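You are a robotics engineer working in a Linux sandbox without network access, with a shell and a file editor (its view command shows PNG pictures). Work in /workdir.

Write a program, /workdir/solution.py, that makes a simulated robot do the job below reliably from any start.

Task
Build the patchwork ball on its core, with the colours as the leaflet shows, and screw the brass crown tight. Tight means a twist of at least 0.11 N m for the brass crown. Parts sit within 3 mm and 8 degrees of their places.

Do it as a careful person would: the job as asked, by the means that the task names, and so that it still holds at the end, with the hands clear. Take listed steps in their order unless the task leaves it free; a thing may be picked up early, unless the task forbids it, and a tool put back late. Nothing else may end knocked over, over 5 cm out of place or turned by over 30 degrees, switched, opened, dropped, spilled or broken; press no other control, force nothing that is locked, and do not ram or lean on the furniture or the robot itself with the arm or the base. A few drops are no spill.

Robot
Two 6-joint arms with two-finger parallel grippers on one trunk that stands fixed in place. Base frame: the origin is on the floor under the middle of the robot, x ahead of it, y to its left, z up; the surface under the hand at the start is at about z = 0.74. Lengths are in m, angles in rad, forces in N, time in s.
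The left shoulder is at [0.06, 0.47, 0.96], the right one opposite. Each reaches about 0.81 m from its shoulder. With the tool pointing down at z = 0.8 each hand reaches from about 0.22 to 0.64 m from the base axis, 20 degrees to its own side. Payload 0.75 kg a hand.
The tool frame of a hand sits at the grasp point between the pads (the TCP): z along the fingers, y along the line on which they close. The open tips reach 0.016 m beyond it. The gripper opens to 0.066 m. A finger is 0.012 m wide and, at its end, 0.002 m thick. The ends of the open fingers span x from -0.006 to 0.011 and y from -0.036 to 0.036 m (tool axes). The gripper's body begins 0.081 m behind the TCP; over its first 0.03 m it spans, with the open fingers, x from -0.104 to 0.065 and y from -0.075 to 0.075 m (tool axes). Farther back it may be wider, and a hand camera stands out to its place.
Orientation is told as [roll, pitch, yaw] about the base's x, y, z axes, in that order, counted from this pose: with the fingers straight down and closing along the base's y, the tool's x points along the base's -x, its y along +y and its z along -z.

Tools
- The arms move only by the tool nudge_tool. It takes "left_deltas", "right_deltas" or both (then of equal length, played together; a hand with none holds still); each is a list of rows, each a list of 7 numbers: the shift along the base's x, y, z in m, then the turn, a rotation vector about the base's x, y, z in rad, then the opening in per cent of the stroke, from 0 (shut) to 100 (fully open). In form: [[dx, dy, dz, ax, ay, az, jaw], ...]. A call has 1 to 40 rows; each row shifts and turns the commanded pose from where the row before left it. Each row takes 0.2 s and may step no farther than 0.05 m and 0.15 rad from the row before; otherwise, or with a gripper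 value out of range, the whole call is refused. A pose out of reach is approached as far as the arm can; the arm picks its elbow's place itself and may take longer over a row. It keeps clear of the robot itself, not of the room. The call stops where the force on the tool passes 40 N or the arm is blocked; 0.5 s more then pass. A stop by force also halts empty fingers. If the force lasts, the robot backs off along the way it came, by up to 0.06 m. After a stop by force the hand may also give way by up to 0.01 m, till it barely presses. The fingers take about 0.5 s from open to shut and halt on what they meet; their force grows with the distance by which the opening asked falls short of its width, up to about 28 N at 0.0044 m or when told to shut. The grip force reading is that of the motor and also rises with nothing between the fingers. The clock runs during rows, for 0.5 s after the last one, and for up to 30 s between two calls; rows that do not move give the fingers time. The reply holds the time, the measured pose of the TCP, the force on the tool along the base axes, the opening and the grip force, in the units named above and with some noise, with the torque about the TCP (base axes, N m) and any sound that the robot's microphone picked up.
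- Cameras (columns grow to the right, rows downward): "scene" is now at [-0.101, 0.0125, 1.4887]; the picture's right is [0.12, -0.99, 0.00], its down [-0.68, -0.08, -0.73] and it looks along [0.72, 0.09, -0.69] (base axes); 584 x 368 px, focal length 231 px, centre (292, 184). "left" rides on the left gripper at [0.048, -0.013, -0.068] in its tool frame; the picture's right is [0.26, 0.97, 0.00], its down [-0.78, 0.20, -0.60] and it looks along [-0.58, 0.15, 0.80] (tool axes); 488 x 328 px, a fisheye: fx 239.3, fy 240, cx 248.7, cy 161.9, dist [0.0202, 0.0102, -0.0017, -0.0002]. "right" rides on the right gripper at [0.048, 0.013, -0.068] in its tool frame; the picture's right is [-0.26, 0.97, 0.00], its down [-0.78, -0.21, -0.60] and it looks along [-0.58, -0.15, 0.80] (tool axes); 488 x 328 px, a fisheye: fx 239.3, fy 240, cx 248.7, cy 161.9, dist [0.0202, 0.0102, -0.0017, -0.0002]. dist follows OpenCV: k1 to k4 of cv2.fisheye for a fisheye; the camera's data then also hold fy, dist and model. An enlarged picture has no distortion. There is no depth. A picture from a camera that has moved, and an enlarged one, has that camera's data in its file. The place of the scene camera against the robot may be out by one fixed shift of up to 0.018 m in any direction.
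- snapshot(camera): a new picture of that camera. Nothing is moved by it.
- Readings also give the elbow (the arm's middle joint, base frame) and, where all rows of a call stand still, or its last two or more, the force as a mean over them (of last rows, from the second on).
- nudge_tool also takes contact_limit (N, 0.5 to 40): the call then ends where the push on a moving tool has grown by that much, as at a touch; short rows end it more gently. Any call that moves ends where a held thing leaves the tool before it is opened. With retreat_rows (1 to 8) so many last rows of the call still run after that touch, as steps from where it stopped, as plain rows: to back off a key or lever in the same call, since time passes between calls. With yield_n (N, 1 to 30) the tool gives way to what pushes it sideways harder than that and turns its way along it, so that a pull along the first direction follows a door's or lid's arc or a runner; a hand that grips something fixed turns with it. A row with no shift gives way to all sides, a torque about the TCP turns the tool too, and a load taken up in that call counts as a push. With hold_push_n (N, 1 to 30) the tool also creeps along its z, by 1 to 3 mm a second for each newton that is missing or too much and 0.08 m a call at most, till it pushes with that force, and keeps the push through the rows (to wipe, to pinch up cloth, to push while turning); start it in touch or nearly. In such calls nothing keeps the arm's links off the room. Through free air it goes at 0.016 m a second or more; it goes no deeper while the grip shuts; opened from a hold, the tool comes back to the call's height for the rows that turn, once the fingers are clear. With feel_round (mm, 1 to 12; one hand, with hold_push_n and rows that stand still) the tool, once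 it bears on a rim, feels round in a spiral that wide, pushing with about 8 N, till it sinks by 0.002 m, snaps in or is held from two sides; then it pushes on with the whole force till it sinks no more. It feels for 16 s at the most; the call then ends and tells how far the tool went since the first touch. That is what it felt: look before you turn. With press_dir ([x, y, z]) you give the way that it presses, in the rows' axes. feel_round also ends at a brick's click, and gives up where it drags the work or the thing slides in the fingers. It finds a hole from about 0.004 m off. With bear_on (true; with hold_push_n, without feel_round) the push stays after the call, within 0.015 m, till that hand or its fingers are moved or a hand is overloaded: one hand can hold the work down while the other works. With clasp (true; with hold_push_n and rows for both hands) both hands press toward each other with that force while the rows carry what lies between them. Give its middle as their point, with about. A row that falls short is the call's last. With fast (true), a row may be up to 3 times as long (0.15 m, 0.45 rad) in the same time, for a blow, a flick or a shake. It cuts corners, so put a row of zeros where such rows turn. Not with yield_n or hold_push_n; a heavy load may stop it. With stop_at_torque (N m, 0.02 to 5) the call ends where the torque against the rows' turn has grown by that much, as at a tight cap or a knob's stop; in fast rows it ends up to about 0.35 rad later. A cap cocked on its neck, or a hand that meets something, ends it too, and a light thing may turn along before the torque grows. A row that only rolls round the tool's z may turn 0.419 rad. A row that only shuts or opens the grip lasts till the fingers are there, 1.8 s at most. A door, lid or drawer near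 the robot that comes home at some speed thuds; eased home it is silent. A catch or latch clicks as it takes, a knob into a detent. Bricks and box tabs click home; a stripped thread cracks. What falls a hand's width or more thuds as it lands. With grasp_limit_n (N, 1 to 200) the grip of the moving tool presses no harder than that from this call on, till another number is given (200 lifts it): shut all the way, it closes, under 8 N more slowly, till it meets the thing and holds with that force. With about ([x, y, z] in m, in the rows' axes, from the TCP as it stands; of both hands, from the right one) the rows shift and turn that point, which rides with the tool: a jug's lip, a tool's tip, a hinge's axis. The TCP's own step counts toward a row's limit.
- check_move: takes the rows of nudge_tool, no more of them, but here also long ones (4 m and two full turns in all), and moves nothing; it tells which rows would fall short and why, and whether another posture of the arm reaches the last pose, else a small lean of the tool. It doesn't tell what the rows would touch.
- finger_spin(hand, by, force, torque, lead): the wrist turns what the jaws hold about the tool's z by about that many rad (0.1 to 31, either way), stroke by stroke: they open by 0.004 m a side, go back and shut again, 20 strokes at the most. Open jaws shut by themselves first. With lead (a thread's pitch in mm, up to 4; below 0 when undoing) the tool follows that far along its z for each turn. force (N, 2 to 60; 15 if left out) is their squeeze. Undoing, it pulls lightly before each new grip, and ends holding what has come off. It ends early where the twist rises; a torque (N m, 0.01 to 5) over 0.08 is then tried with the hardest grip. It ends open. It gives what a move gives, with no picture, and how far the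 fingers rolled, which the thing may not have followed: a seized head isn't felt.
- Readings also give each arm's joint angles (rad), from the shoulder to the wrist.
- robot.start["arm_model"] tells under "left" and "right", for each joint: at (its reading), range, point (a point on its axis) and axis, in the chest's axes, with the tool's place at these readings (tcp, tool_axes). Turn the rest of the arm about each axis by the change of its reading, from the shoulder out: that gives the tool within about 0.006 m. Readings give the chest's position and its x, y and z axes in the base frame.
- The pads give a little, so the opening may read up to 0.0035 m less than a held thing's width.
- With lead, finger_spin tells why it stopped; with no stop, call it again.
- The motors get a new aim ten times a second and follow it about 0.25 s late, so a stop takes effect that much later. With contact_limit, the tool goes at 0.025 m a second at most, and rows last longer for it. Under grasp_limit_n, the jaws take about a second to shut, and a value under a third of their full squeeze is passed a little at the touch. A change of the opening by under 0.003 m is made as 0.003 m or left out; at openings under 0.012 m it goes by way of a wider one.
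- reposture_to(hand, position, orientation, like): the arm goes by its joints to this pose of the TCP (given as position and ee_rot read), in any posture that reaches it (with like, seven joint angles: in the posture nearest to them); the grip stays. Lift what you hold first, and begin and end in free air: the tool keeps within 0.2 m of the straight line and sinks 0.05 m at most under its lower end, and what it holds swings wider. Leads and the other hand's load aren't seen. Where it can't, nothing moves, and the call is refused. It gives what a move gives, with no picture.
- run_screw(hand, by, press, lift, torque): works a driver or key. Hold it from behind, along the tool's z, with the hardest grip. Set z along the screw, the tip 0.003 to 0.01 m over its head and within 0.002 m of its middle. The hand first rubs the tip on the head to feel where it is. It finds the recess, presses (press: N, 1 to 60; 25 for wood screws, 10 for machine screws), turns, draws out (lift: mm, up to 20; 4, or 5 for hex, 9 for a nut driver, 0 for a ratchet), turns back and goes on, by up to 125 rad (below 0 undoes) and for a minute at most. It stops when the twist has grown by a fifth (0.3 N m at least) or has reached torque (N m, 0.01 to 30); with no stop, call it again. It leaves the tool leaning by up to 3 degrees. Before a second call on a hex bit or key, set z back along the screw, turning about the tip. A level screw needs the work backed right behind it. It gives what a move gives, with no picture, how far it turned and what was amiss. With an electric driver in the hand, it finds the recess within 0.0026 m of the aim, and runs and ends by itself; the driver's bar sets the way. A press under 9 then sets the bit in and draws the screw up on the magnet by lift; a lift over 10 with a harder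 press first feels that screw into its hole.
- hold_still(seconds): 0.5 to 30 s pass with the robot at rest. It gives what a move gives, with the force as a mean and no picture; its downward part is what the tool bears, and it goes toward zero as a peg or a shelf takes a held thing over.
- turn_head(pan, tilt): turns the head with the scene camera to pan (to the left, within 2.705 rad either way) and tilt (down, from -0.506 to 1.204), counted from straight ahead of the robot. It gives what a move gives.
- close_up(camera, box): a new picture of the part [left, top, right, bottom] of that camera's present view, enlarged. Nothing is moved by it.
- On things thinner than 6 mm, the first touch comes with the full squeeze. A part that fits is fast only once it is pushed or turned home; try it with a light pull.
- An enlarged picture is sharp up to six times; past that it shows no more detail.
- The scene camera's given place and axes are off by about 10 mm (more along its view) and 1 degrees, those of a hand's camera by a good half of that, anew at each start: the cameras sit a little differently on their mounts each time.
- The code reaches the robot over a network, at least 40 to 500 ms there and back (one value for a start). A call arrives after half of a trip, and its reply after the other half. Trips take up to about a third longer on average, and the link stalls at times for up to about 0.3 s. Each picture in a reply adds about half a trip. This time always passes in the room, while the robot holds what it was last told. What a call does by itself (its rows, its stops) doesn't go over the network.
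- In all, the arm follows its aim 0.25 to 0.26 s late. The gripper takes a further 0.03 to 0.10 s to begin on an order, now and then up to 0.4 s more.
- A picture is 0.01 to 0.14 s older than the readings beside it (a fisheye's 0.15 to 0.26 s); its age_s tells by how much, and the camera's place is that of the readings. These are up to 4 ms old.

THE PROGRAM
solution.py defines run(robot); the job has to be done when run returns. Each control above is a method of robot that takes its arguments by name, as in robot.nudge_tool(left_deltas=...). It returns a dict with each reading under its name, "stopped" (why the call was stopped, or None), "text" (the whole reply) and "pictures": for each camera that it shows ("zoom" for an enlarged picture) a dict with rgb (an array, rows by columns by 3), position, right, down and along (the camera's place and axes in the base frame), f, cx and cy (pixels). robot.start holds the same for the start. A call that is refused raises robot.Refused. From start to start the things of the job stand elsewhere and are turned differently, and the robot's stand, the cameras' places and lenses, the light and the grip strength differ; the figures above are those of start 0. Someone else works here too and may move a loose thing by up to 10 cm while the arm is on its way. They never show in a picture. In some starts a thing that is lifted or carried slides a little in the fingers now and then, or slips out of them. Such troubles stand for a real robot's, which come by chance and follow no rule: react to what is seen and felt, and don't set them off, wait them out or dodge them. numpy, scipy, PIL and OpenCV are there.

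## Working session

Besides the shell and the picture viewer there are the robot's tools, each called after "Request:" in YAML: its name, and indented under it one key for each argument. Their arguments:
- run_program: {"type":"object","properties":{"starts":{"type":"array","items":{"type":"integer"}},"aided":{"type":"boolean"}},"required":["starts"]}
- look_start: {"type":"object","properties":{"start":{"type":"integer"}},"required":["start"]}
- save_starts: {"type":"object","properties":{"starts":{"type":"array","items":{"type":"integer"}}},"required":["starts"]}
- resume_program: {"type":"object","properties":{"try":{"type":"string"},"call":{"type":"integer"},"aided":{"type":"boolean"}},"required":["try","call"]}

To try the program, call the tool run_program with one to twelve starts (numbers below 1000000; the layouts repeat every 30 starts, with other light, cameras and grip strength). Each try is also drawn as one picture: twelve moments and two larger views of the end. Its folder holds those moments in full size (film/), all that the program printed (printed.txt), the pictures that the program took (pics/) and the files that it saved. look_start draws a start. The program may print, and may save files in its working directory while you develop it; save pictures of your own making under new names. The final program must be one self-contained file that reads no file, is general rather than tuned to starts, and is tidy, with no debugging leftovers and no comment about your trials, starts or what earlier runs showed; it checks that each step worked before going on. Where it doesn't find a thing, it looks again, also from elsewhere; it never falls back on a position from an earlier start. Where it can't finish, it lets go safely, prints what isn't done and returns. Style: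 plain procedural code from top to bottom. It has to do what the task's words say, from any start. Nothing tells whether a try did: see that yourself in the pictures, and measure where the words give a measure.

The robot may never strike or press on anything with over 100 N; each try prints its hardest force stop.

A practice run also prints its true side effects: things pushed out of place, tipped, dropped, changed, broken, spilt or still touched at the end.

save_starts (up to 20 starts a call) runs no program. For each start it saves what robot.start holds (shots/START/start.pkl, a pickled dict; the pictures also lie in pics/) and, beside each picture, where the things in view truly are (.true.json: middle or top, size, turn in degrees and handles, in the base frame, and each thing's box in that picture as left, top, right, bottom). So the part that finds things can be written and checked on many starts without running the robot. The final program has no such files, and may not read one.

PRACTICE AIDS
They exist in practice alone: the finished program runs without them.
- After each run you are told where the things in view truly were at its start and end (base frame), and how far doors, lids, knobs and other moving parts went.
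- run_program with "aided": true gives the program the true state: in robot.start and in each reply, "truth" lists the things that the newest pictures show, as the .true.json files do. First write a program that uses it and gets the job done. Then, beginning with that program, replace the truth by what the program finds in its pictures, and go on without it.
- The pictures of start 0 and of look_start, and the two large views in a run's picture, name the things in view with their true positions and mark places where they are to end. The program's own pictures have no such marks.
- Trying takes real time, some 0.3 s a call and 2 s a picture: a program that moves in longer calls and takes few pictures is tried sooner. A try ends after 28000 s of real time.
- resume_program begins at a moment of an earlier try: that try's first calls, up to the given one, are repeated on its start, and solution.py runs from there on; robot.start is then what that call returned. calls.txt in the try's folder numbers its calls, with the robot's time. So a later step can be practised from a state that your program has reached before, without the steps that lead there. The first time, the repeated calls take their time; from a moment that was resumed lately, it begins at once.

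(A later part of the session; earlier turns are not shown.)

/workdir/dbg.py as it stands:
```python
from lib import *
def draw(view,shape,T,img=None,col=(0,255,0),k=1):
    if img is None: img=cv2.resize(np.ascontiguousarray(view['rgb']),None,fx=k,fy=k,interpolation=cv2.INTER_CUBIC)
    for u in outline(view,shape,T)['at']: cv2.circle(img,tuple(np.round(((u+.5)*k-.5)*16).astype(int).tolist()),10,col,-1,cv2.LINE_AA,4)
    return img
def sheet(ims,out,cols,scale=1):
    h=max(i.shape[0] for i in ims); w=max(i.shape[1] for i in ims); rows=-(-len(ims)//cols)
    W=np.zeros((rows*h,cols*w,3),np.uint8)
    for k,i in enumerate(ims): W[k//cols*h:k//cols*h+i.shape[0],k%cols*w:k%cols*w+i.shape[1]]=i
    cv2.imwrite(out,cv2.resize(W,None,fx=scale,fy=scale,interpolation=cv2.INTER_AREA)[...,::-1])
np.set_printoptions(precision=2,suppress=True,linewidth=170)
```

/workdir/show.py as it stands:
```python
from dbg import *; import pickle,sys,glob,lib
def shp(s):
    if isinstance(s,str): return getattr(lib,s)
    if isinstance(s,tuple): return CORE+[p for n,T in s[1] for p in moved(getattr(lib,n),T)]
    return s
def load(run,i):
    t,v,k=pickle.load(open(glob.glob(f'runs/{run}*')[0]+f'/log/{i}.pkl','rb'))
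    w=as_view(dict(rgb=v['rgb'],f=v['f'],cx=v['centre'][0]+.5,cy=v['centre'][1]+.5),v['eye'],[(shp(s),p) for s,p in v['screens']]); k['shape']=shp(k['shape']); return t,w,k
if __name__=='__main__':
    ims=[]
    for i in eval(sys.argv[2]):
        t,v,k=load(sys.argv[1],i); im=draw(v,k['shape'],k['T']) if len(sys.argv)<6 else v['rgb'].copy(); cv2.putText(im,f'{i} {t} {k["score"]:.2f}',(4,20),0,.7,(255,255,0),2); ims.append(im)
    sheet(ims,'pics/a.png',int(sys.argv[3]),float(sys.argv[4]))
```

```bash
cd /workdir && awk '$1>=284 && $1<=303' runs/060_start96/log.txt | grep -v "colour 0\." | cut -c1-260; grep -h "moved ball core" runs/05[5-9]*/log.txt runs/060*/log.txt | awk '$2>330' | cut -c1-140 | head -40
```

```text
 284  440  #48 look_in_hand n1 0.65 [ 1.9  0.5 -0.6] [-0.7  0.3 -0.3] err [-3.7 -0.1  0.6] lean 21
 284  440  THREAD
 286  448   #49 check_core n1 0.68 [-2.6  1.6 -0.2] [-0.1 -0.   0.2] err [-2.9 -0.9 -0.2] lean 40
 288  451   #50 look_in_hand n1 0.66 [ 0.4 -0.6 -0.9] [ 0.4 -0.4  0.8] err [-1.1  1.2  1.7] lean 40
 292  462   stirred 1.5,-0.1|12(2) 0.8,-0.1|8(2) 0.6,1.5|5(2) 0.9,0.3|1(3)
 293  462   #51 look_in_hand n1 0.64 [ 0.2 -0.  -0.1] [0.2 1.2 0.1] err [-1.5  0.8  2.5] lean 40
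 297  475   stirred 1.3,0.9|34(3) 1.1,0.7|23(6) 0.9,0.6|10(7) 0.0,-0.6|2(9) 0.9,-1.2|1(9)
 297  475  threaded (180, 53)
 299  476  ~~ moved ball core stand [0.3, 0.003, 0.814] [0.296, 0.005, 0.81] 92.0 0 hand 0.08
 300  478  #52 INSPECT [ 1.  -1.1  6.4  0.6  1.  13.9] | TRUE red b r 33 az 3 z 57 yaw 7 tilt 179
 300  478  STRAIGHTEN 13.9
 302  481   #53 INSPECT None | TRUE red b r 33 az 3 z 57 yaw 7 tilt 179
 302  481  straightened left
 303  481  #54 INSPECT None | TRUE red b r 33 az 3 z 57 yaw 7 tilt 179
 540 1229  ~~ moved ball core stand [0.294, 0.01, 0.81] [0.29, 0.013, 0.81] 56.0 0 hand 0.09
 497 1058  ~~ moved ball core stand [0.273, -0.014, 0.81] [0.27, -0.017, 0.811] -135.0 1 hand 0.10
 530 1149  ~~ moved ball core stand [0.27, -0.017, 0.81] [0.274, -0.014, 0.81] -159.0 0 hand 0.09
 852 1688  ~~ moved ball core stand [0.296, 0.004, 0.81] [0.301, 0.007, 0.81] 155.0 0 hand 0.09
 556 1126  ~~ moved ball core stand [0.304, -0.007, 0.81] [0.306, -0.003, 0.811] 167.0 1 hand 0.09
 566 1158  ~~ moved ball core stand [0.306, -0.002, 0.81] [0.308, 0.003, 0.811] 152.0 1 hand 0.09
 576 1189  ~~ moved ball core stand [0.308, 0.005, 0.81] [0.311, 0.007, 0.811] 148.0 1 hand 0.09
 607 1282  ~~ moved ball core stand [0.305, 0.008, 0.81] [0.303, 0.011, 0.81] 141.0 1 hand 0.09
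 554 1133  ~~ moved ball core stand [0.284, -0.005, 0.81] [0.278, -0.005, 0.81] 147.0 0 hand 0.09
 546 1135  ~~ moved ball core stand [0.304, -0.004, 0.81] [0.308, -0.004, 0.811] -20.0 1 hand 0.09
 556 1161  ~~ moved ball core stand [0.309, -0.005, 0.81] [0.305, -0.005, 0.811] -24.0 1 hand 0.09
 641 1434  ~~ moved ball core stand [0.285, 0.0, 0.81] [0.287, 0.004, 0.81] -92.0 0 hand 0.09
 534 1123  ~~ moved ball core stand [0.297, -0.009, 0.81] [0.293, -0.005, 0.811] 7.0 1 hand 0.09
 659 1305  ~~ moved ball core stand [0.293, -0.002, 0.81] [0.288, -0.001, 0.81] 21.0 0 hand 0.09
 595 1212  ~~ moved ball core stand [0.27, -0.009, 0.81] [0.27, -0.005, 0.81] 54.0 0 hand 0.09
 565 1166  ~~ moved ball core stand [0.279, -0.001, 0.81] [0.276, 0.001, 0.81] 101.0 0 hand 0.09
 553 1286  ~~ moved ball core stand [0.292, -0.004, 0.81] [0.295, -0.006, 0.81] 114.0 0 hand 0.09
 554 1172  ~~ moved ball core stand [0.288, 0.001, 0.81] [0.283, 0.003, 0.811] -17.0 1 hand 0.09
 564 1203  ~~ moved ball core stand [0.282, 0.004, 0.81] [0.279, 0.007, 0.811] -25.0 1 hand 0.09
 688 1460  ~~ moved ball core stand [0.285, -0.01, 0.81] [0.281, -0.009, 0.81] -10.0 0 hand 0.09
 938 1780  ~~ moved ball core stand [0.282, 0.001, 0.81] [0.285, 0.004, 0.811] 155.0 1 hand 0.09
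 675 1325  ~~ moved ball core stand [0.29, 0.006, 0.81] [0.287, 0.008, 0.81] -180.0 0 hand 0.09
 184  355   ~~ moved ball core stand [0.571, 0.037, 0.81] [0.416, 0.034, 0.81] 172.0 0 hand 0.15
 211  395   ~~ moved ball core stand [0.416, 0.034, 0.81] [0.294, 0.005, 0.81] 173.0 0 hand 0.12
 748 1314  ~~ moved ball core stand [0.289, -0.007, 0.81] [0.285, -0.006, 0.81] -156.0 0 hand 0.09
 299  476  ~~ moved ball core stand [0.3, 0.003, 0.814] [0.296, 0.005, 0.81] 92.0 0 hand 0.08
1051 2320  ~~ moved ball core stand [0.296, -0.004, 0.81] [0.295, 0.0, 0.812] 61.0 2 hand 0.09
1060 2346  ~~ moved ball core stand [0.294, 0.002, 0.81] [0.291, 0.005, 0.812] 52.0 2 hand 0.09
```

```bash
cd /workdir && cat src/h_planning.py
```

```text
# ---------------------------------------------------------------- keeping clear, and choosing grips

STANDOFF = 0.06
SPARE_OPENING = 0.016
RELEASE_OPENING = 0.008
FIRM = 0.7  # the highest cost of a grip by which a part is threaded on


def hand_points(width):
    """Points on the fingers, the gripper's body, its camera and the wrist, in the tool frame."""
    points = []
    for z in (16, 12, 7, 0, -10, -20, -32, -45, -57, -69):
        t = min(1.1, (16 - z) / 61)
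        points += [(x, side * (width / MM / 2 + y), z) for side in (-1, 1) for y in (6.5 * t, 2.05 + 28 * t)
                   for x in np.linspace(-2.4 - 22.6 * t, 7.4 + 12.1 * t, 3)]
    points += [(x, y, -81) for x in np.linspace(-104, 65, 9) for y in np.linspace(-75, 75, 8)]
    points += [(x, y, -111) for x in (-104, 65) for y in np.linspace(-75, 75, 8)]
    points += [(x, y, -68) for x in (36, 60) for y in (-25, 0, 25)]
    return np.vstack([points, lathe([(60, -111), (55, -140), (50, -170), (50, -200)], 12)]) * MM


def padded(part, margin):
    return dict(part, planes=part["planes"] - [0, 0, 0, margin])


def obstacles(*ignored):
    """The solids to keep clear of, with some more room around things that only the scene camera has seen."""
    solids = list(FIXTURES)
    for thing in THINGS:
        if thing["pose"] is not None and not any(thing is other for other in ignored):
            solids += [padded(part, 0.15 * thing["doubt"]) for part in moved(thing["kind"]["bulk"], thing["pose"])]
    return solids


def clearance(T, points, solids):
    """The least room left around points of the tool frame; the farther from the tips, the more they need."""
    need = np.clip(0.001 + 0.04 * (0.016 - points[:, 2]), 0.001, 0.005)
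    points = apply(T, points)
    room = (points[:, 2] - TABLE - need).min()
    for part in solids:
        if norm(part["middle"] - T[:3, 3]) < part["radius"] + 0.23:
            near = ((points - part["middle"]) ** 2).sum(1) < (part["radius"] + 0.03) ** 2
            if near.any():
                gaps = (points[near] @ part["planes"][:, :3].T + part["planes"][:, 3]).max(1)
                room = min(room, (gaps - need[near]).min())
    return room


def strain(hand, T):
    """A cost that grows near the ends of the arm's range, and is infinite beyond them."""
    q = inverse(hand, T)
    if q is None:
        return np.inf
    motors = q - ARM[hand]["offset"]
    spare = min(HIGHEST[1] - motors[1], (motors[2] - 0.4) / 3, (motors[4] - 0.12) / 2, (2.3 - abs(motors[3])) / 3,
                (HIGHEST[5] - 0.05 - abs(motors[5])) / 2, 1.9 - motors[4], 2.7 - motors[2])
    return np.inf if spare < 0.01 else 5 * max(0, 0.12 - spare)


def lean(T):
    return np.arccos(np.clip(-T[2, 2], -1, 1))


def standoff(hand, T, share=1.0):
    """A pose on the way in to T: back along the fingers, but more upright where the arm is nearly straight."""
    if strain(hand, T @ shift(z=-STANDOFF)) < 0.4:
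        return T @ shift(z=-STANDOFF * share)
    return shift(z=0.6 * STANDOFF * share) @ T @ shift(z=-0.5 * STANDOFF * share)


def reach_cost(hand, T, width, solids):
    """What it costs to come in to a grip at T and to lift from there."""
    cost = 0
    way = [T, shift(z=0.04) @ T] + [standoff(hand, T, share) for share in (1, 0.5, 0.25)]
    for pose in way[:3]:
        cost = max(cost, strain(hand, pose))
        if cost == np.inf:
            return cost
    points, room = hand_points(min(FULL_OPENING, width + SPARE_OPENING)), 1
    for pose in way:
        room = min(room, clearance(pose, points, solids))
        if room < 0:
            return np.inf
    return cost + 100 * max(0, 0.002 - room)


def level_pose(thing):
    """A thing's pose, raised by as much as it seems to be sunk in the table."""
    return shift(z=max(0, -underside(thing))) @ thing["pose"]


def ways_to_pick(thing, grips=None):
    """The (cost, hand, grip) by which a thing can be taken, the best first; grips that have missed cost more."""
    pose, solids, ways = level_pose(thing), obstacles(thing), []
    for grip in grips or thing["kind"]["grips"]:
        T = pose @ grip["pose"]
        if lean(T) < 62 * DEG:
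            cost = grip["cost"] + lean(T) + 0.3 * thing.get("missed", []).count(grip["width"])
            ways += [(cost + strain(hand, T), hand, grip) for hand in SIDE]
    for cost, hand, grip in sorted(ways, key=score_of):
        cost += reach_cost(hand, pose @ grip["pose"], grip["width"], solids)
        if cost < np.inf:
            yield cost, hand, grip


def seat_pose(seat, grip):
    """Where a part belongs on the core; a round part's turn is counted from the grip on it."""
    if seat["hole"][0]:
        return seat["pose"]
    side = grip["pose"][:2, 3] if norm(grip["pose"][:2, 3]) > 0.02 else grip["pose"][:2, 1]
    return seat["pose"] @ about_z(-np.arctan2(side[1], side[0]))


def way_to_seat(hand, grip, seats, solids):
    """The best (cost, seat, drop) for a thing in that grip: it is let go as low as the fingers fit."""
    best, points = (np.inf, None, None), hand_points(grip["width"] + RELEASE_OPENING)
    for seat in seats:
        T = core()["pose"] @ seat_pose(seat, grip) @ grip["pose"]
        if lean(T) > seat["lean"]:
            continue
        cost = max(strain(hand, shift(z=height) @ T) for height in (0, seat["entry"] + 0.02)) + 0.5 * lean(T)
        if cost < best[0]:
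            for height in seat["drops"]:
                if len(seat["drops"]) > 1 and clearance(shift(z=height) @ T, points, solids) < 0:
                    break
                drop = min(height, seat["entry"] - seat["bite"])
                best = min(best, (cost + 40 * height, seat, drop), key=score_of)
    return best


def plan_fitting(things, seats):
    """The best (thing, hand, grip) that leads straight from the table to a seat, or None."""
    best, solids = (np.inf, None), obstacles()
    for thing in things:
        for cost, hand, grip in ways_to_pick(thing):
            if cost > best[0] or grip["cost"] > FIRM:
                break
            best = min(best, (cost + way_to_seat(hand, grip, seats, solids)[0], (thing, hand, grip)), key=score_of)
    return best[1]


def cells_of(places):
    return ((places[..., :2] - MAP[0, 0]) / CELL).round().astype(np.int32)


def distance_map(solids):
    """For each map cell, how far it is from the footprints of the solids."""
    free = np.ones(MAP.shape[:2], np.uint8)
    for part in solids:
        cv2.fillConvexPoly(free, cv2.convexHull(cells_of(part["corners"])[:, ::-1].copy()), 0)
    return cv2.distanceTransform(free, cv2.DIST_L2, 5) * CELL


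def free_spots(hand, thing):
    """Places on the table, handy for that arm, that leave room around a thing and for the core's way."""
    points = MAP
    room = np.minimum(distance_map(obstacles(thing)), cv2.distanceTransform(SCENE["table"], cv2.DIST_L2, 5) * CELL - 0.05)
    for place in [core()["pose"][:2, 3], *SCENE["core's way"][::3]]:
        room = np.minimum(room, norm(points - place, axis=2) - 0.1)
    room -= thing["kind"]["radius"]
    merit = np.minimum(room, 0.06) - 0.3 * abs(norm(points - shoulder(hand)[:2], axis=2) - 0.4) - 0.03 * abs(points[..., 1])
    merit[(room < 0.01) | (points[..., 0] < 0.24 + thing["kind"]["radius"])] = -np.inf
    spots = []
    while len(spots) < 4 and merit.max() > -np.inf:
        spots.append(points[np.unravel_index(merit.argmax(), merit.shape)])
        merit[norm(points - spots[-1], axis=2) < 0.06] = -np.inf
    return spots


def ways_to_table(hand, grip, spots, stances, solids, height):
    """The ways to let a thing go at a height over the table, the best first, as (cost, pose, where it rolls to)."""
    ways, solids = [], [padded(part, 0.008) for part in solids]
    for order, stance in enumerate(stances):
        if lean(stance @ grip["pose"]) < 61 * DEG + height / 0.05:
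            for rank, spot in enumerate(spots):
                for place in (shift(*spot) @ about_z(angle * DEG) for angle in range(0, 360, 30)):
                    pose = shift(z=height) @ place @ stance
                    cost = 0.5 * min(order, 4) + 0.2 * rank + lean(pose @ grip["pose"]) + strain(hand, pose @ grip["pose"])
                    ways.append((cost + 0.1 * abs(wrap(heading(pose) - np.pi)), pose, place @ stances[0]))
    for cost, pose, rest in sorted(ways, key=score_of):
        if cost < np.inf and reach_cost(hand, pose @ grip["pose"], grip["width"] - 0.006, solids) < np.inf:
            yield cost, pose, rest


def tilted_crown(tilt):
    return [lying(CROWN, CROWN_MIDDLE, down) for down in circle(np.sin(tilt), -np.cos(tilt), 12)]


def stances_for(thing):
    """How a thing may be let go on the table so that it ends as it is needed; a segment rolls onto its dome."""
    if thing["kind"] is not KINDS["segment"]:
        return [ON_TABLE] + (tilted_crown(40 * DEG) if thing["name"] == "crown" else [])
    lower = "seats" in thing and thing["seats"][0]["pose"][2, 2] < 0
    angles = (124, 150, 175, 100, 80) if lower else (0, 15, 30, 42)
    return [lying(SEGMENT, SEGMENT_MIDDLE, (np.sin(angle * DEG), 0, -np.cos(angle * DEG))) for angle in angles]


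def plan_setting_down(hand, thing, stances):
    """The pose in which to let go of the load: if it can be, one from which its way to the seat goes on."""
    spots, wanted = free_spots(hand, thing), stances_for(thing)
    ways = [way for height in (0.005, 0.008)
            for way in islice(ways_to_table(hand, thing["grip"], spots, stances, obstacles(), height), 20)]
    for _, pose, rest in ways:
        resting = dict(thing, pose=rest, doubt=0.004)
        if abs(rest[2] - wanted[0][2])[:3].max() > 0.3:
            if plan_moving(resting, wanted):
                return pose
        elif "seats" not in thing or plan_fitting([resting], thing["seats"]):
            return pose
    if ways:
        return ways[0][1]
    pose = shift(*spots[0]) @ DOWN @ inv(thing["grip"]["pose"])
    return shift(z=TABLE + 0.006 - min(apply(pose, corners_of(thing["kind"]["bulk"]))[:, 2].min(), -0.016)) @ pose


def plan_moving(thing, stances):
    """The best (hand, grip) by which a thing can be set down at a handy spot, or None."""
    best, solids = (np.inf, None), obstacles(thing)
    spots = {hand: free_spots(hand, thing) for hand in SIDE}
    for count, (cost, hand, grip) in enumerate(ways_to_pick(thing)):
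        if cost > best[0] or (count > 10 and best[1]):
            break
        cost += next(ways_to_table(hand, grip, spots[hand], stances, solids, 0.001), [np.inf])[0]
        best = min(best, (cost, (hand, grip)), key=score_of)
    return best[1]


def plan_core_way():
    """The cheapest way, as map points, on which to slide the core to where both hands reach all round it."""
    if not core()["kind"]["grips"]:
        return core()["pose"][None, :2, 3]
    points = MAP[::2, ::2]
    far = [norm(points - shoulder(hand)[:2], axis=2) for hand in SIDE]
    fixed, loose = distance_map(FIXTURES)[::2, ::2], distance_map(obstacles(core())[len(FIXTURES):])[::2, ::2]
    fixed = np.minimum(fixed, cv2.distanceTransform(SCENE["table"], cv2.DIST_L2, 5)[::2, ::2] * CELL - 0.02)
    toll = 1 + 30 * ramp(fixed, 0.075, 0.06) + 3 * ramp(fixed, 0.11, 0.07) + 4 * ramp(loose, 0.09, 0.07)
    toll += 30 * ramp(np.minimum(*far), 0.67, 0.72) + 1000 * (fixed < 0.06)
    graph = grid_to_graph(toll)
    start = norm(points - core()["pose"][:2, 3], axis=2).argmin()
    costs, previous = dijkstra(graph, indices=start, return_predecessors=True)
    unfit = 60 * np.maximum(0, np.maximum(*far) - 0.525) + 60 * np.maximum(0, 0.26 - points[..., 0])
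    unfit += 0.6 * ramp(loose, 0.11, 0.07) + 1.5 * ramp(fixed, 0.11, 0.06)
    cells = [(2 * CELL * costs + unfit.ravel()).argmin()]
    while cells[-1] != start:
        cells.append(previous[cells[-1]])
    return points.reshape(-1, 2)[cells[::-1]]


def grid_to_graph(toll):
    index = np.arange(toll.size).reshape(toll.shape)
    inner, links = index[2:-2, 2:-2].ravel(), []
    for step in [(a, b) for a in range(-2, 3) for b in range(-2, 3) if np.gcd(a, b) == 1]:
        neighbours = inner + step[0] * toll.shape[1] + step[1]
        links.append([toll.ravel()[neighbours] * norm(step), inner, neighbours])
    weights, sources, targets = np.hstack(links)
    return csr_matrix((weights, (sources.astype(int), targets.astype(int))), shape=(toll.size, toll.size))


def plan_slide(way):
    """The (hand, grip, end) for the longest straight pull along the way, or None."""
    start, solids = core()["pose"], obstacles(core())
    room = distance_map(solids)
    least = min(0.068, room[tuple(cells_of(start[:3, 3]))] - CELL)
    ways = list(ways_to_pick(core()))
    for end in way[norm(way - start[:2, 3], axis=1) < 0.16][:0:-1]:
        stops = start[:2, 3] + np.linspace(0, 1, 9)[:, None] * (end - start[:2, 3])
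        if room[tuple(cells_of(stops).T)].min() < least:
            continue
        for _, hand, grip in ways:
            poses = [shift(*stop - start[:2, 3]) @ start @ grip["pose"] for stop in stops[::-2]]
            if lean(poses[0]) > 24 * DEG and all(reach_cost(hand, T, grip["width"], solids) < np.inf for T in poses):
                return hand, grip, end
    return None


def raised(hand, T, height):
    """The pose lifted to at least that height, and drawn toward the shoulder as far as the arm needs."""
    inward = (shoulder(hand) - T[:3, 3]) * [1, 1, 0]
    for pull in np.arange(0, 0.4, 0.02):
        pose = frame(pull * inward + UP * max(0, height - T[2, 3])) @ T
        q = inverse(hand, pose)
        if q is not None and (q[2] > 0.45 or height <= T[2, 3]):
            return pose
    return T


def route(hand, goal):
    """Joint angles that lead up, across and down to a pose, no higher than is needed to pass over everything."""
    load = ARM[hand].get("load")
    points, start = hand_points(FULL_OPENING), tool(hand)
    solids = [padded(part, -0.025) if part["radius"] > 0.5 else part for part in obstacles()]  # walls have room to spare
    if load:
        points = np.vstack([points, apply(inv(load["grip"]["pose"]), corners_of(load["kind"]["bulk"]))])
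    for height in TABLE + np.arange(0.22 if core().get("doubt", 1) > 0.02 else 0.04, 0.32, 0.03):
        first, last = raised(hand, start, height), raised(hand, goal, height)
        a, b = inverse(hand, first), inverse(hand, last)
        across = np.linspace(a, b, int(abs(b - a).max() / 0.1 + abs(b - a)[:3].max() / 0.04) + 2)
        need = np.clip(0.5 * norm(first[:2, 3] - last[:2, 3]) + 0.03 * abs(b - a).max(), 0.004, 0.018)
        if all(clearance(forward(hand, q), points, solids) > need for q in across):
            break
    up = straight(hand, start, first) + [a] if height > start[2, 3] else []
    down = [b] + straight(hand, last, goal) if height > goal[2, 3] else []
    return [q for q in up + [b] + down if q is not None]
```

```bash
cd /workdir && F='colour 0\.\|settle\|look_in_hand\|stirred\|check_core'; echo 102; grep -v "$F" runs/060_start102/log.txt | tail -42 | cut -c1-150 | head -30; echo 115;  grep -v "$F" runs/060_start115/log.txt | tail -36 | cut -c1-150 | head -20; echo 117;  grep -v "$F" runs/060_start117/log.txt | tail -44 | cut -c1-150 | head -30
```

```text
102
 685 1480  grip True w 45.8/46.4
 687 1483  THREAD
 702 1525  threaded (-60, 52)
 705 1528  #128 INSPECT [-0.1  0.1  2.4 -0.2 -0.8 -5.2] | TRUE cream r 34 az -2 z 57 yaw -5 tilt 179
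 705 1528  STRAIGHTEN -5.2
 705 1528  straightened None
 705 1528  CHECKPOINT 7
 705 1528  ===== fit_part ring
 705 1528  MAKE WAY
 708 1539   #129 look_at n3 0.20 [-3.   7.8  0.5] [ 0.6 -0.1  1.9] err [ 15.7   0.8 -22.7] lean 14
 708 1539   any way ['0.71', '0.20']
 708 1539  TAKE ring right at [ 644.1 -324.   765.6] lean 1 cost 0.0 q [0.3 1.  0.8 0.  1.3 2.7]
 710 1545   #130 look_at n3 0.69 [-0.6 -0.6  0.3] [-0.6  0.5 -0.2] err [-2.6  0.3 -2.1] lean 1
 715 1553  grip True w 32.5/33.2
 717 1555  THREAD
 729 1588  threaded (30, 39)
 732 1591  #135 INSPECT [-0.4 -0.8 -2.   0.2  0.8 -0. ] | TRUE gold  r 1 az 20 z 83 yaw -15 tilt 0
 732 1591  CHECKPOINT 8
 732 1591  ===== fit_part blue
 732 1591  TAKE blue right at [ 454.9 -525.4  755.3] lean 0 cost 0.3 q [-0.1  0.5  1.9 -0.   0.7  2.5]
 735 1603   #136 look_at n3 0.60 [ 1.2 -0.   0.6] [-0.1  0.3 -2. ] err [-1.7 -1.4 -1. ] lean 1
 739 1610  grip True w 44.8/45.6
 741 1612  THREAD
 755 1652  threaded (0, 15)
 756 1652  ^^ yaws -3 -3 -5 -5 -6 -5 -3 core [0.288, 0.0] 10.0 0 run build_layer fit_part release release let_go set_jaws
 758 1654  #141 INSPECT [-1.   1.5  2.4  0.7 -0.2 -2.1] | TRUE blue  r 34 az 0 z 109 yaw -2 tilt 0
 758 1654  CHECKPOINT 9
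 758 1654  ===== fit_part blue
 766 1662  found [('blue', 'MISSING')]
 768 1672  found [('blue', 'MISSING')]
115
 515 1010   INJECT DROP at [ 580.3 -410.6  914.6]
 516 1010   !! nudge_tool [('heard', 'thud')]
 518 1019  threaded None
 526 1025  found [('cream', [582, -450])]
 526 1025  MAKE WAY
 526 1025   TAKE cream right at [ 582.1 -450.9  758.5] lean 2 cost 1.2 q [ 0.1  0.9  1.2 -0.   1.1 -0.2]
 528 1034    #113 look_at n3 0.23 [-16.6  23.9  -0. ] [-1.5 -0.7 -0.5] err [ 13.7   9.3 -22.6] lean 2
 528 1034    any way ['0.21', '0.21', '0.20', '0.21', '0.20', '0.27']
 528 1034    any round 0.28
 528 1034   grip False w 0.0/35.9
 536 1041  found [('cream', [582, -450])]
 536 1041  MAKE WAY
 536 1041   TAKE cream right at [ 582.1 -450.9  758.5] lean 2 cost 1.2 q [ 0.1  0.9  1.2 -0.   1.1 -0.2]
 538 1051    #114 look_at n3 0.27 [-15.4  24.9  -1.7] [ 0.7 -1.4  5.5] err [ 14.7  10.1 -24.2] lean 2
 538 1051    any way ['0.24', '0.22', '0.21', '0.22', '0.25', '0.27']
 538 1051    any round 0.29
 538 1051   grip False w 0.0/35.9
 546 1057  found [('cream', 'MISSING')]
 548 1067  #115 INSPECT None | TRUE cream r 33 az 1 z 109 yaw 1 tilt 0
 550 1070  #116 INSPECT None | TRUE cream r 33 az 1 z 109 yaw 1 tilt 0
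117
 378  780  threaded (120, 12)
 381  784  #78 INSPECT [-0.3  0.4  3.2 -1.4 -0.4 -0.4] | TRUE cream r 33 az 1 z 57 yaw -1 tilt 180
 381  784  CHECKPOINT 6
 381  784  ===== fit_part cream
 381  784  TAKE cream left at [393.  165.3 780.1] lean 16 cost 0.2 q [-0.9  0.5  1.8  0.4  0.8  1.5]
 383  789   #79 look_at n3 0.68 [-2.8  5.3  0.5] [-0.1  0.2  0.1] err [-1.6 -0.4  3.6] lean 15
 387  796  grip True w 45.6/46.4
 389  798  THREAD
 403  840  threaded (-60, 10)
 406  843  #84 INSPECT [-0.2  0.2  1.9 -1.   0.2 -0.6] | TRUE cream r 33 az -1 z 57 yaw 0 tilt 179
 406  843  CHECKPOINT 7
 406  843  ===== fit_part ring
 406  843  MAKE WAY
 409  854   #85 look_at n3 0.21 [-0.3 10.4  0.7] [ 0.4  0.3 -8.9] err [ 17.2   4.6 -21.9] lean 15
 409  854   any way ['0.66', '0.21']
 409  854  TAKE ring right at [ 566.5 -154.2  766.3] lean 0 cost 0.0 q [ 0.5  0.9  1.  -0.   1.2 -1.8]
 411  859   #86 look_at n3 0.71 [-1.   0.2  0.4] [  0.2  -0.5 -10.6] err [-2.6 -0.1 -1.3] lean 0
 415  867  grip True w 32.9/33.2
 417  869  THREAD
 418  874   INJECT DROP at [437.1 -38.8 914.1]
 421  880  threaded None
 429  886  found [('ring', 'MISSING')]
 431  894  #88 INSPECT None | TRUE gold  r 153 az -10 z 30 yaw 15 tilt 28
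 433  898  #89 INSPECT None | TRUE gold  r 153 az -10 z 30 yaw 15 tilt 28
 435  904  #90 INSPECT None | TRUE gold  r 153 az -10 z 30 yaw 15 tilt 28
 437  912  #91 INSPECT None | TRUE gold  r 153 az -10 z 30 yaw 15 tilt 28
 439  919  #92 INSPECT None | TRUE gold  r 153 az -10 z 30 yaw 15 tilt 28
 441  923  #93 INSPECT None | TRUE gold  r 153 az -10 z 30 yaw 15 tilt 28
 443  929  #94 INSPECT None | TRUE gold  r 153 az -10 z 30 yaw 15 tilt 28
 445  937  #95 INSPECT None | TRUE gold  r 153 az -10 z 30 yaw 15 tilt 28
```

```bash
cd /workdir && awk '$1>=402 && $1<=448' runs/060_start96/log.txt | grep -v "colour 0\." | cut -c1-330; grep -c "out of reach" runs/05[7-9]*/log.txt runs/060*/log.txt | grep -v ":0"; sed -n 440,447p runs/060_start96/calls.txt | cut -c1-300
```

```text
 402  679  #74 look_in_hand n1 0.71 [-0.5  1.   0.1] [1.1 0.7 1. ] err [-2.1 -0.1  1.6] lean 28
 402  679  THREAD
 404  685   #75 check_core n1 0.52 [-0.5 -2.9  0.1] [-0.   0.   0.4] err [-0.4  0.2  0.1] lean 30
 406  686   #76 look_in_hand n1 0.67 [ 0.1  0.2 -0.3] [-0.7 -0.  -0.4] err [-0.5 -0.   1.9] lean 30
 412  704   stirred -2.7,1.2|13(3) -3.4,-0.1|8(5) -4.3,1.6|8(6) -4.0,3.4|8(9) -3.9,2.4|7(9) -5.5,2.4|6(10)
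 413  704   #77 look_in_hand n1 0.68 [-1.4  0.  -1. ] [ 0.2 -6.3 -0.2] err [-0.8  0.1  1.3] lean 28
 416  708   #78 check_core n1 0.57 [-0.1  0.1 -0.4] [-0.1  0.1  2. ] err [-0.6  0.3 -0.4] lean 36
 418  710   #79 look_in_hand n1 0.66 [ 0.1  0.1 -0.2] [-0.7 -0.2 -0.2] err [-0.8  0.8  1.3] lean 36
 423  725   stirred -3.9,0.3|11(1) -4.0,0.9|8(5) -3.9,1.4|8(7) -5.3,1.9|7(9) -4.5,2.2|7(9)
 424  725   #80 look_in_hand n1 0.70 [-1.1 -0.1 -0.7] [ 1.1 -5.9  0. ] err [-0.8  0.7  1.5] lean 35
 425  727  threaded None
 425  727  SET DOWN
 430  738   #81 look_at n3 0.71 [ 0.7 -1.1 -0.3] [5.2 1.9 0.4] err [-3.5 -1.7  1.6] lean 27
 430  738  TAKE red right at [ 457.2 -420.9  756.9] lean 30 cost 0.2 q [-0.1  0.4  2.2  1.1  0.5  2.4]
 432  744   #82 look_at n3 0.69 [ 0.4 -0.6  0.9] [ 0.5  0.  -0. ] err [-3.1 -2.3  2.6] lean 30
 434  747   settle [ 1.   0.4 -0.1] 0 [ 1.   0.4 -0.1] 0.2
 436  750  grip True w 45.7/46.4
 438  752  #83 look_in_hand n1 0.70 [ 0.1 -0.2  0.4] [ 0.3 -0.1  0.4] err [-3.6 -2.5  2.8] lean 30
 438  752  THREAD
 441  763   #84 check_core n1 0.71 [1.3 0.7 1. ] [ 0.1 -0.1  1.9] err [0.7 0.9 1. ] lean 39
 443  765   #85 look_in_hand n1 0.71 [ 0.2  0.3 -0.7] [-0.1 -0.2 -0.5] err [0.6 0.5 1.8] lean 39
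 443  765  threaded None
 443  765  SET DOWN
 444  765   !! nudge_tool [('right hand out of reach, approached as far as the arm can', 'row 17 (row 17: joint 6 at its end (1 is at the shoulder); short by 0.028 m and 0.017 rad)')]
 445  770   !! nudge_tool [('right hand out of reach, approached as far as the arm can', 'row 3 (row 3: joint 6 at its end (1 is at the shoulder); short by 0.007 m and 0.017 rad)')]
 446  771   !! nudge_tool [('heard', 'thud')]
 448  774   #86 look_at n3 0.10 [6.4 1.6 0.1] [ 0.1  0.3 -8.3] err [ -3.4  -3.1 179.2] lean 27
 448  774   any way ['0.26', '0.21', '0.37', '0.23', '0.27', '0.25']
 448  774   any round 0.16
runs/060_start102/log.txt:2
runs/060_start115/log.txt:2
runs/060_start96/log.txt:2
440 762.8 s nudge_tool
441 763.0 s close_up
442 765.3 s nudge_tool
443 765.4 s close_up
444 770.1 s nudge_tool
445 771.3 s nudge_tool
446 772.7 s nudge_tool
447 774.5 s nudge_tool
```

```bash
cd /workdir && F='colour 0\.\|settle\|look_in_hand\|stirred\|check_core'; grep -v "$F" runs/060_start113/log.txt | grep -n "=====\|grip False" | awk -F'  *' '{print $2,$3,$4,$5,$6}' | tr '\n' ';' | cut -c1-1500; echo; grep -v "$F" runs/060_start113/log.txt | awk '/grip False/{n++} n>=6 && n<=8' | cut -c1-150 | head -24
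```

```text
0 0 ===== prepare ;174 248 grip False w;191 267 grip False w;208 285 grip False w;225 304 grip False w;242 323 grip False w;259 342 grip False w;276 360 grip False w;293 379 grip False w;310 398 grip False w;327 416 grip False w;344 435 grip False w;361 453 grip False w;378 472 grip False w;395 491 grip False w;412 509 grip False w;429 528 grip False w;446 547 grip False w;463 565 grip False w;480 584 grip False w;497 603 grip False w;514 621 grip False w;531 640 grip False w;548 658 grip False w;565 677 grip False w;582 696 grip False w;599 714 grip False w;616 733 grip False w;666 798 ===== fit_part red;668 806 grip False w;714 899 ===== fit_part red;843 1190 ===== fit_part blue;873 1258 ===== fit_part blue;902 1324 ===== fit_part cream;929 1386 ===== fit_part cream;955 1441 ===== fit_part ring;985 1500 grip False w;995 1516 grip False w;1530 grip False w 46.9/52.7;1654 ===== fit_part blue ;1772 ===== fit_part blue ;1861 ===== fit_part cream ;1921 ===== fit_part cream ;2003 ===== fit_part red ;2050 ===== fit_part red ;

 259  342   grip False w 44.5/45.5
 259  342  pulled [305.1  10.5]
 266  345  PULL to [288.   0.]
 266  345   TAKE core right at [305.1  10.5 790. ] lean 25 cost 0.0 q [1.  0.7 1.4 0.5 0.9 1.7]
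 268  353    #40 look_at n3 0.43 [ 4.4 -4.4 -3.1] [ 0.5 -0.3  7.3] err [ -0.6 -10.1  -3.1] lean 25
 268  353    REFIND CORE
 276  360     #41 refind_core n3 0.75 [-0.5  0.5 -2. ] [-0.5 -0.6 -0. ] err [-5.6 -4.8 -2. ] lean 0
 276  360    refound [305.1  10.5] [0.31, 0.016, 0.81]
 276  360   grip False w 44.5/45.5
 276  360  pulled [305.1  10.5]
 283  363  PULL to [288.   0.]
 283  363   TAKE core right at [305.1  10.5 790. ] lean 25 cost 0.0 q [1.  0.7 1.4 0.5 0.9 1.7]
 285  372    #42 look_at n3 0.42 [ 4.4 -3.6 -2.2] [-0.3 -0.3  7.9] err [-0.6 -9.  -2.2] lean 25
 285  372    REFIND CORE
 293  379     #43 refind_core n3 0.74 [-0.5  0.4 -2. ] [-0.5 -0.6 -0.1] err [-5.7 -4.9 -2. ] lean 1
 293  379    refound [305.1  10.5] [0.31, 0.016, 0.81]
 293  379   grip False w 44.5/45.5
 293  379  pulled [305.1  10.5]
 300  382  PULL to [288.   0.]
 300  382   TAKE core right at [305.1  10.5 790. ] lean 25 cost 0.0 q [1.  0.7 1.4 0.5 0.9 1.7]
 302  390    #44 look_at n3 0.44 [ 4.3 -4.2 -3.1] [ 0.4 -0.4  7.7] err [-0.8 -9.9 -3.1] lean 25
 302  390    REFIND CORE
 310  398     #45 refind_core n3 0.75 [-0.5  0.5 -2. ] [-0.5 -0.6  0.1] err [-5.6 -4.9 -2. ] lean 0
 310  398    refound [305.1  10.5] [0.31, 0.016, 0.81]
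```

```bash
cd /workdir && F='colour 0\.\|settle\|look_in_hand\|stirred\|check_core'; grep -v "$F" runs/060_start113/log.txt | awk '($1>=128 && $1<=192) || ($1>=616 && $1<=680)' | cut -c1-190; python3 show.py 060_start113 "[28,30,40]" 3 1.0
```

```text
 135  192  PULL to [304.   8.]
 135  192   TAKE core left at [444.3  83.7 790. ] lean 25 cost 0.0 q [-0.9  0.7  1.5  0.5  0.7  1.9]
 137  201    #26 look_at n3 0.74 [-0.6  0.3 -0.2] [-0.1  0.1 -0.4] err [-7.2 -7.9 -0.2] lean 25
 143  210   grip True w 44.5/45.5
 152  215   ~~ moved ball core stand [0.451, 0.093, 0.81] [0.31, 0.018, 0.81] -30.0 0 hand 0.15
 156  226   #27 look_at n3 0.73 [-0.9 -0.5 -0.6] [-0.   0.2  0.9] err [-8.5 -5.7 -0.6] lean 25
 156  226  pulled [301.2  10.3]
 164  234  PULL to [288.   0.]
 164  234   TAKE core right at [301.2  10.3 790. ] lean 25 cost 0.0 q [1.  0.7 1.4 0.5 0.9 1.7]
 166  241    #28 look_at n3 0.42 [ 8.8 -3.2 -1.5] [ 0.2 -0.4 -9.4] err [-0.1 -8.9 -1.5] lean 25
 166  241    REFIND CORE
 174  248     #29 refind_core n3 0.75 [ 3.3  0.7 -1.9] [-0.5 -0.6 -0. ] err [-5.7 -4.9 -1.9] lean 0
 174  248    refound [305.   10.5] [0.31, 0.016, 0.81]
 174  248   grip False w 44.5/45.5
 174  248  pulled [305.   10.5]
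 181  251  PULL to [288.   0.]
 181  251   TAKE core right at [305.   10.5 790. ] lean 25 cost 0.0 q [1.  0.7 1.4 0.5 0.9 1.7]
 183  260    #30 look_at n3 0.44 [ 4.2 -4.4 -3. ] [0.1 0.1 8.4] err [-0.7 -9.9 -3. ] lean 25
 183  260    REFIND CORE
 191  267     #31 refind_core n3 0.75 [-0.4  0.5 -2. ] [-0.5 -0.6 -0.1] err [-5.6 -4.9 -2. ] lean 0
 191  267    refound [305.1  10.5] [0.31, 0.016, 0.81]
 191  267   grip False w 44.5/45.5
 191  267  pulled [305.1  10.5]
 616  733     #81 refind_core n3 0.75 [-0.5  0.4 -2. ] [-0.5 -0.6 -0. ] err [-5.6 -4.9 -2. ] lean 0
 616  733    refound [305.1  10.5] [0.31, 0.016, 0.81]
 616  733   grip False w 44.5/45.5
 616  733  pulled [305.1  10.5]
 623  736  REFIND CORE
 630  739   #82 refind_core n3 0.74 [-0.5  0.4 -2. ] [-0.5 -0.6  0. ] err [-5.6 -4.9 -2. ] lean 0
 630  739  refound [305.1  10.5] [0.31, 0.016, 0.81]
 632  746  #83 sight_core n9 0.72 [16.9 -3.7 -8.6] [-3.9 -3.6  5. ] err [10.8 -7.9 -8.7] lean 15
 634  751  #84 sight_core n9 0.49 [17.2 -4.2 -6.5] [-2.1 -2.3  2.7] err [11.5 -8.9 -6.5] lean 18
 634  751  REFIND CORE
 642  758   #85 refind_core n3 0.75 [-0.5  0.5 -2. ] [-0.5 -0.6  0. ] err [-5.6 -4.8 -2. ] lean 0
 642  758  refound [305.1  10.5] [0.31, 0.016, 0.81]
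 644  765  #86 sight_core n9 0.51 [ 14.   -9.  -13.5] [-3.1 -1.5 11. ] err [  8.5 -13.5 -13.6] lean 18
 644  765  REFIND CORE
 652  772   #87 refind_core n3 0.74 [-0.6  0.5 -1.9] [-0.5 -0.6 -0. ] err [-5.6 -4.8 -1.9] lean 0
 652  772  refound [305.1  10.5] [0.31, 0.016, 0.81]
 654  778  #88 sight_core n9 0.73 [-4.1 -0.5 -1. ] [ 0.1  0.2 -0. ] err [-9.  -6.1 -1. ] lean 15
 656  783  #89 sight_core n9 0.73 [-0.   0.2 -0.6] [0.  0.1 0.2] err [ 9.2  3.9 -0.6] lean 17
 658  790  #90 sight_core n9 0.73 [-0.6 -0.1 -0.7] [0.1 0.1 0.3] err [ 2.5  1.  -0.7] lean 18
 658  790  REFIND CORE
 666  798   #91 refind_core n3 0.74 [-8.4 -5.7 -1.9] [-0.5 -0.6 -1.4] err [-5.7 -4.9 -1.9] lean 0
 666  798  refound [305.1  10.5] [0.31, 0.016, 0.81]
 666  798  calib True [ 1.5 -0.3  0.4 -3.   0.  -0.7] [-1.2 -0.2  0.1  4.4 -1.4  1.6] [313.   16.7  30.5] [0.31, 0.016, 0.81]
 666  798  CHECKPOINT 1
 666  798  ===== fit_part red
 666  798  TAKE red left at [490.8 313.2 777. ] lean 16 cost 0.2 q [-0.4  0.5  1.9  0.3  0.6  2. ]
 668  806   #92 look_at n3 0.71 [3.4 9.3 1.1] [0.1 0.  1.2] err [0.4 2.4 1.1] lean 16
 668  806  grip False w 44.5/46.4
 668  806  TAKE red left at [589.1 384.8 776.5] lean 16 cost 0.2 q [-0.1  0.7  1.5 -0.2  0.7 -2.5]
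 670  816   #93 look_at n3 0.70 [ 1.4 10.3  1.8] [0.1 0.3 0.9] err [-0.2  3.1  1.3] lean 16
 675  824  grip True w 45.7/46.4
 677  826  THREAD
 678  829   INJECT DROP at [574.2 227.8 886.5]
 679  829   !! nudge_tool [('heard', 'thud')]
```

```bash
cd /workdir && cat src/c_vision.py
```

```text
# ---------------------------------------------------------------- fitting shapes to pictures

def stated_camera(picture):
    axes = np.c_[picture["right"], picture["down"], picture["along"]]
    return frame(picture["position"], Rotation.from_matrix(axes).as_matrix())


def as_view(picture, eye, screens=()):
    """An undistorted picture with its camera's pose and the (shape, pose) pairs that stand in its way."""
    logs = np.log(picture["rgb"].astype(np.float32) + 12)
    red, green, blue = cv2.split(logs)
    tones = cv2.merge([logs.mean(2), 1.5 * (red - blue), 2.5 * (green - (red + blue) / 2)])
    return {"rgb": picture["rgb"], "tones": tones, "f": picture["f"], "eye": eye, "screens": list(screens),
            "centre": np.array([picture["cx"], picture["cy"]]) - 0.5}


def pixels(view, points):
    """Where points, given in the camera's frame, show."""
    return points[..., :2] / points[..., 2:] * view["f"] + view["centre"]


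def hidden(points, eye, shape, owner=None):
    covered = np.zeros(len(points), bool)
    rays = eye - points
    rays /= norm(rays, axis=1)[:, None]
    for k, part in enumerate(shape):
        if part["planes"] is None:
            continue
        to_middle = part["middle"] - points
        near = ~covered & ((to_middle ** 2).sum(1) - (to_middle * rays).sum(1) ** 2 < part["radius"] ** 2)
        if owner is not None:
            near &= owner != k
        if near.any():
            normals, offsets = part["planes"][:, :3], part["planes"][:, 3]
            slope = rays[near] @ normals.T + 1e-12
            meet = -(points[near] @ normals.T + offsets) / slope
            enter, leave = np.where(slope < 0, meet, -1).max(1), np.where(slope > 0, meet, 9).min(1)
            covered[near] = np.maximum(enter, 0.4 * MM) < leave
    return covered


def outline(view, shape, pose):
    """The visible edge points of a shape: their places, pixels, outward picture normals and weights."""
    T = inv(view["eye"]) @ pose
    eye = inv(T)[:3, 3]
    edges = np.vstack([part["edges"] for part in shape])
    owner = np.concatenate([np.full(len(part["edges"]), k) for k, part in enumerate(shape)])
    rays = eye - edges[:, :3]
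    rays /= norm(rays, axis=1)[:, None]
    first, second = (rays * edges[:, 6:9]).sum(1), (rays * edges[:, 9:12]).sum(1)
    border = (first > 0) != (second > 0)
    seen = apply(T, edges[:, :3])
    at = pixels(view, seen)
    keep = border | ((first > 0.1) & (second > 0.1) & (edges[:, 12] > 0))
    keep &= (seen[:, 2] > 0.01) & (at > 3).all(1) & (at < np.array(view["rgb"].shape[1::-1]) - 4).all(1)
    keep[keep] = ~hidden(edges[keep, :3], eye, shape, owner[keep])
    for screen, place in view["screens"]:
        into = inv(place) @ view["eye"]
        keep[keep] = ~hidden(apply(into, seen[keep]), into[:3, 3], screen)
    edges, seen, at = edges[keep], seen[keep], at[keep]
    along = pixels(view, seen + edges[:, 3:6] @ T[:3, :3].T * 1e-4) - at
    length = norm(along, axis=1) + 1e-12
    across = np.c_[along[:, 1], -along[:, 0]] / length[:, None]
    outward = pixels(view, seen + (edges[:, 6:9] + edges[:, 9:12]) @ T[:3, :3].T * 1e-4) - at
    across *= np.where((across * outward).sum(1) < 0, -1, 1)[:, None]
    return {"points": edges[:, :3], "seen": seen, "at": at, "across": across, "border": border[keep],
            "weight": np.minimum(1, length * seen[:, 2] / view["f"] / 1e-4)}


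def profiles(image, line, steps):
    """The image sampled across each outline point."""
    along = np.c_[-line["across"][:, 1], line["across"][:, 0]]
    grids = [(line["at"] + a * along)[:, None] + steps[None, :, None] * line["across"][:, None] for a in (-2, 0, 2)]
    return sum(cv2.remap(image, grid.astype(np.float32), None, cv2.INTER_LINEAR, borderMode=cv2.BORDER_REPLICATE)
               for grid in grids) / 3


def edge_candidates(view, line, reach, mask):
    """Offsets of the picture's edges across each outline point, and how much each looks like the shape's edge."""
    grain = max(1, reach / 4)
    steps = np.arange(-14, 15) * 0.75 * grain
    if ("blurred", grain) not in view:
        view["blurred", grain] = cv2.GaussianBlur(view["tones"], (0, 0), 0.6 * grain)
    tones = profiles(view["blurred", grain], line, steps)
    strength = norm(tones[:, 2:] - tones[:, :-2], axis=2)
    before, here, after = strength[:, :-2], strength[:, 1:-1], strength[:, 2:]
    fraction = np.clip(0.5 * (after - before) / (2 * here - before - after + 1e-9), -0.5, 0.5)
    likeness = ((here >= after) & (here > before)) * here ** 2 / (here ** 2 + 0.07 ** 2)
    if mask is not None:
        inside = np.pad(profiles(cv2.GaussianBlur(mask, (0, 0), 1.5 * grain), line, steps), ((0, 0), (1, 1)), "edge")
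        leaving = np.clip(2 * (inside[:, :-6] - inside[:, 6:]), 0, 1)
        likeness *= np.where(line["border"][:, None], 0.1 + 0.9 * leaving, 0.5)
    return steps[2:-2] + fraction * 0.75 * grain, likeness


def fit(view, shape, pose, prior, spread, pivot, mask=None, reaches=(8, 5, 3, 2, 1.5, 1, 1)):
    """Draw a pose onto the picture's edges; gives the share of the outline that is confirmed, and the pose."""
    stiffness = 1 / np.array(spread) ** 2
    for reach in reaches:
        line = outline(view, shape, pose)
        if len(line["at"]) < 20:
            return 0.0, pose
        offsets, likeness = edge_candidates(view, line, reach, mask)
        seen, across = line["seen"], line["across"]
        pull = np.c_[across, -(across * seen[:, :2]).sum(1) / seen[:, 2]] * view["f"] / seen[:, 2:]
        pull = pull @ view["eye"][:3, :3].T
        jacobian = np.c_[pull, np.cross(apply(pose, line["points"]) - apply(pose, pivot), pull)]
        strayed, step = difference(pose, prior, pivot), np.zeros(6)
        for _ in range(4):
            votes = likeness * np.exp(-0.5 * ((offsets - (jacobian @ step)[:, None]) / reach) ** 2)
            total = votes.sum(1)
            confidence = total / (total + 0.25)
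            weighted = jacobian.T * line["weight"] * confidence / (2.5 * reach) ** 2
            step = np.linalg.solve(weighted @ jacobian + np.diag(stiffness),
                                   weighted @ ((votes * offsets).sum(1) / (total + 1e-9)) - stiffness * strayed)
        pose = displaced(pose, step, pivot)
    return confidence @ line["weight"] / line["weight"].sum(), pose


def edge_maps(view, scale, mask):
    """For 16 directions, how much each pixel looks like an inner edge and like the shape's border."""
    def slopes(image, blur):
        small = cv2.resize(image, None, fx=1 / scale, fy=1 / scale, interpolation=cv2.INTER_AREA)
        small = cv2.GaussianBlur(small, (0, 0), blur)
        return cv2.Sobel(small, cv2.CV_32F, 1, 0) / 4, cv2.Sobel(small, cv2.CV_32F, 0, 1) / 4

    def widened(image):
        return cv2.dilate(image.astype(np.float32), np.ones((3, 3)))

    right, down = slopes(view["tones"], 0.7)
    mask_slopes = None if mask is None else slopes(mask, 1.2)
    maps = []
    for angle in np.arange(16) * np.pi / 8:
        c, s = np.cos(angle), np.sin(angle)
        across, along = ((right * c + down * s) ** 2).sum(2), ((down * c - right * s) ** 2).sum(2)
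        edge = cv2.GaussianBlur(widened(across / (across + 2 * along + 0.12 ** 2)), (0, 0), 0.8)
        if mask is None:
            maps.append((edge, edge))
        else:
            leaving = widened(np.clip(-3 * (mask_slopes[0] * c + mask_slopes[1] * s), 0, 1))
            maps.append((0.5 * edge, edge * (0.15 + 0.85 * leaving)))
    return np.array(maps)


def slide_to(view, pixel, point):
    """The shift that makes a point show at a pixel: a level one, unless the camera sees it from the side."""
    sight = point - view["eye"][:3, 3]
    ray = view["eye"][:3, :3] @ np.r_[(pixel - view["centre"]) / view["f"], 1]
    normal = UP if abs(sight[2]) > 0.35 * norm(sight) else sight
    return ray * (sight @ normal) / (ray @ normal) - sight


def search(view, shape, poses, reach, pivot, mask=None, keep=4, scale=4):
    """Slide each pose across the picture by up to reach; gives the best-matching ones."""
    to_camera = inv(view["eye"])
    half = int(reach * view["f"] / abs(apply(to_camera @ poses[0], pivot)[2]) / scale) + 1
    if view.get("edge maps", (0,))[0] is not mask:
        view["edge maps"] = mask, edge_maps(view, scale, mask)
    maps = np.pad(view["edge maps"][1], [(0, 0), (0, 0), (half + 1, half + 1), (half + 1, half + 1)], constant_values=0.1)
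    found = []
    for pose in poses:
        line = outline(view, shape, pose)
        if len(line["at"]) < 20:
            continue
        some = slice(None, None, max(1, len(line["at"]) // 150))
        cells = np.round((line["at"][some] + 0.5) / scale + 0.5).astype(int)
        directions = np.round(np.arctan2(line["across"][some, 1], line["across"][some, 0]) * 8 / np.pi).astype(int) % 16
        weights = line["weight"][some].astype(np.float32)
        match = sum(weight * maps[direction, int(border), v:v + 2 * half + 1, u:u + 2 * half + 1]
                    for (u, v), direction, border, weight in zip(cells, directions, line["border"][some], weights))
        match /= weights.sum()
        centre = apply(pose, pivot)
        pixel = pixels(view, apply(to_camera, centre))
        for v, u in zip(*np.nonzero((match == cv2.dilate(match, np.ones((5, 5)))) & (match > 0.85 * match.max()))):
            slide = slide_to(view, pixel + scale * np.array([u - half, v - half]), centre)
            found.append((match[v, u], frame(slide) @ pose))
    return [pose for _, pose in sorted(found, key=score_of, reverse=True)[:keep]]


def score_of(candidate):
    return candidate[0]


def silhouette(view, shape, pose):
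    filled = np.zeros(view["rgb"].shape[:2], np.uint8)
    for part in shape:
        if part["planes"] is not None:
            corners = apply(inv(view["eye"]) @ pose, part["corners"])
            corners[:, 2] = np.maximum(corners[:, 2], 0.005)
            cv2.fillConvexPoly(filled, cv2.convexHull(pixels(view, corners).round().astype(np.int32)), 1)
    return filled


def colour_mask(view, shape, pose, pivot, doubt):
    """How likely each pixel is to belong to a thing, learned from the colours in and around its expected place."""
    free = sum(silhouette(view, *screen) for screen in view["screens"][:1]) == 0
    filled = silhouette(view, shape, pose)
    scale = view["f"] / apply(inv(view["eye"]) @ pose, pivot)[2]
    depth, distance = (cv2.distanceTransform(image, cv2.DIST_L2, 3) / scale for image in (filled, 1 - filled))
    bins = np.clip((cv2.GaussianBlur(view["tones"], (0, 0), 1) - [2, -3, -2.5]) / [0.2, 0.14, 0.1], 0, [19, 47, 39])
    bins = tuple(bins.astype(int).transpose(2, 0, 1))
    densities = []
    for sample in (free & (depth > min(doubt, 0.5 * depth.max())), (distance > doubt) & (distance < doubt + 0.025)):
        counts = np.zeros((20, 48, 40))
        np.add.at(counts, tuple(index[sample] for index in bins), 1 / (sample.sum() + 1))
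        densities.append(gaussian_filter(counts, 0.7))
    inside, outside = densities
    return ((inside + 1e-6) / (inside + outside + 2e-6)).astype(np.float32)[bins]
```

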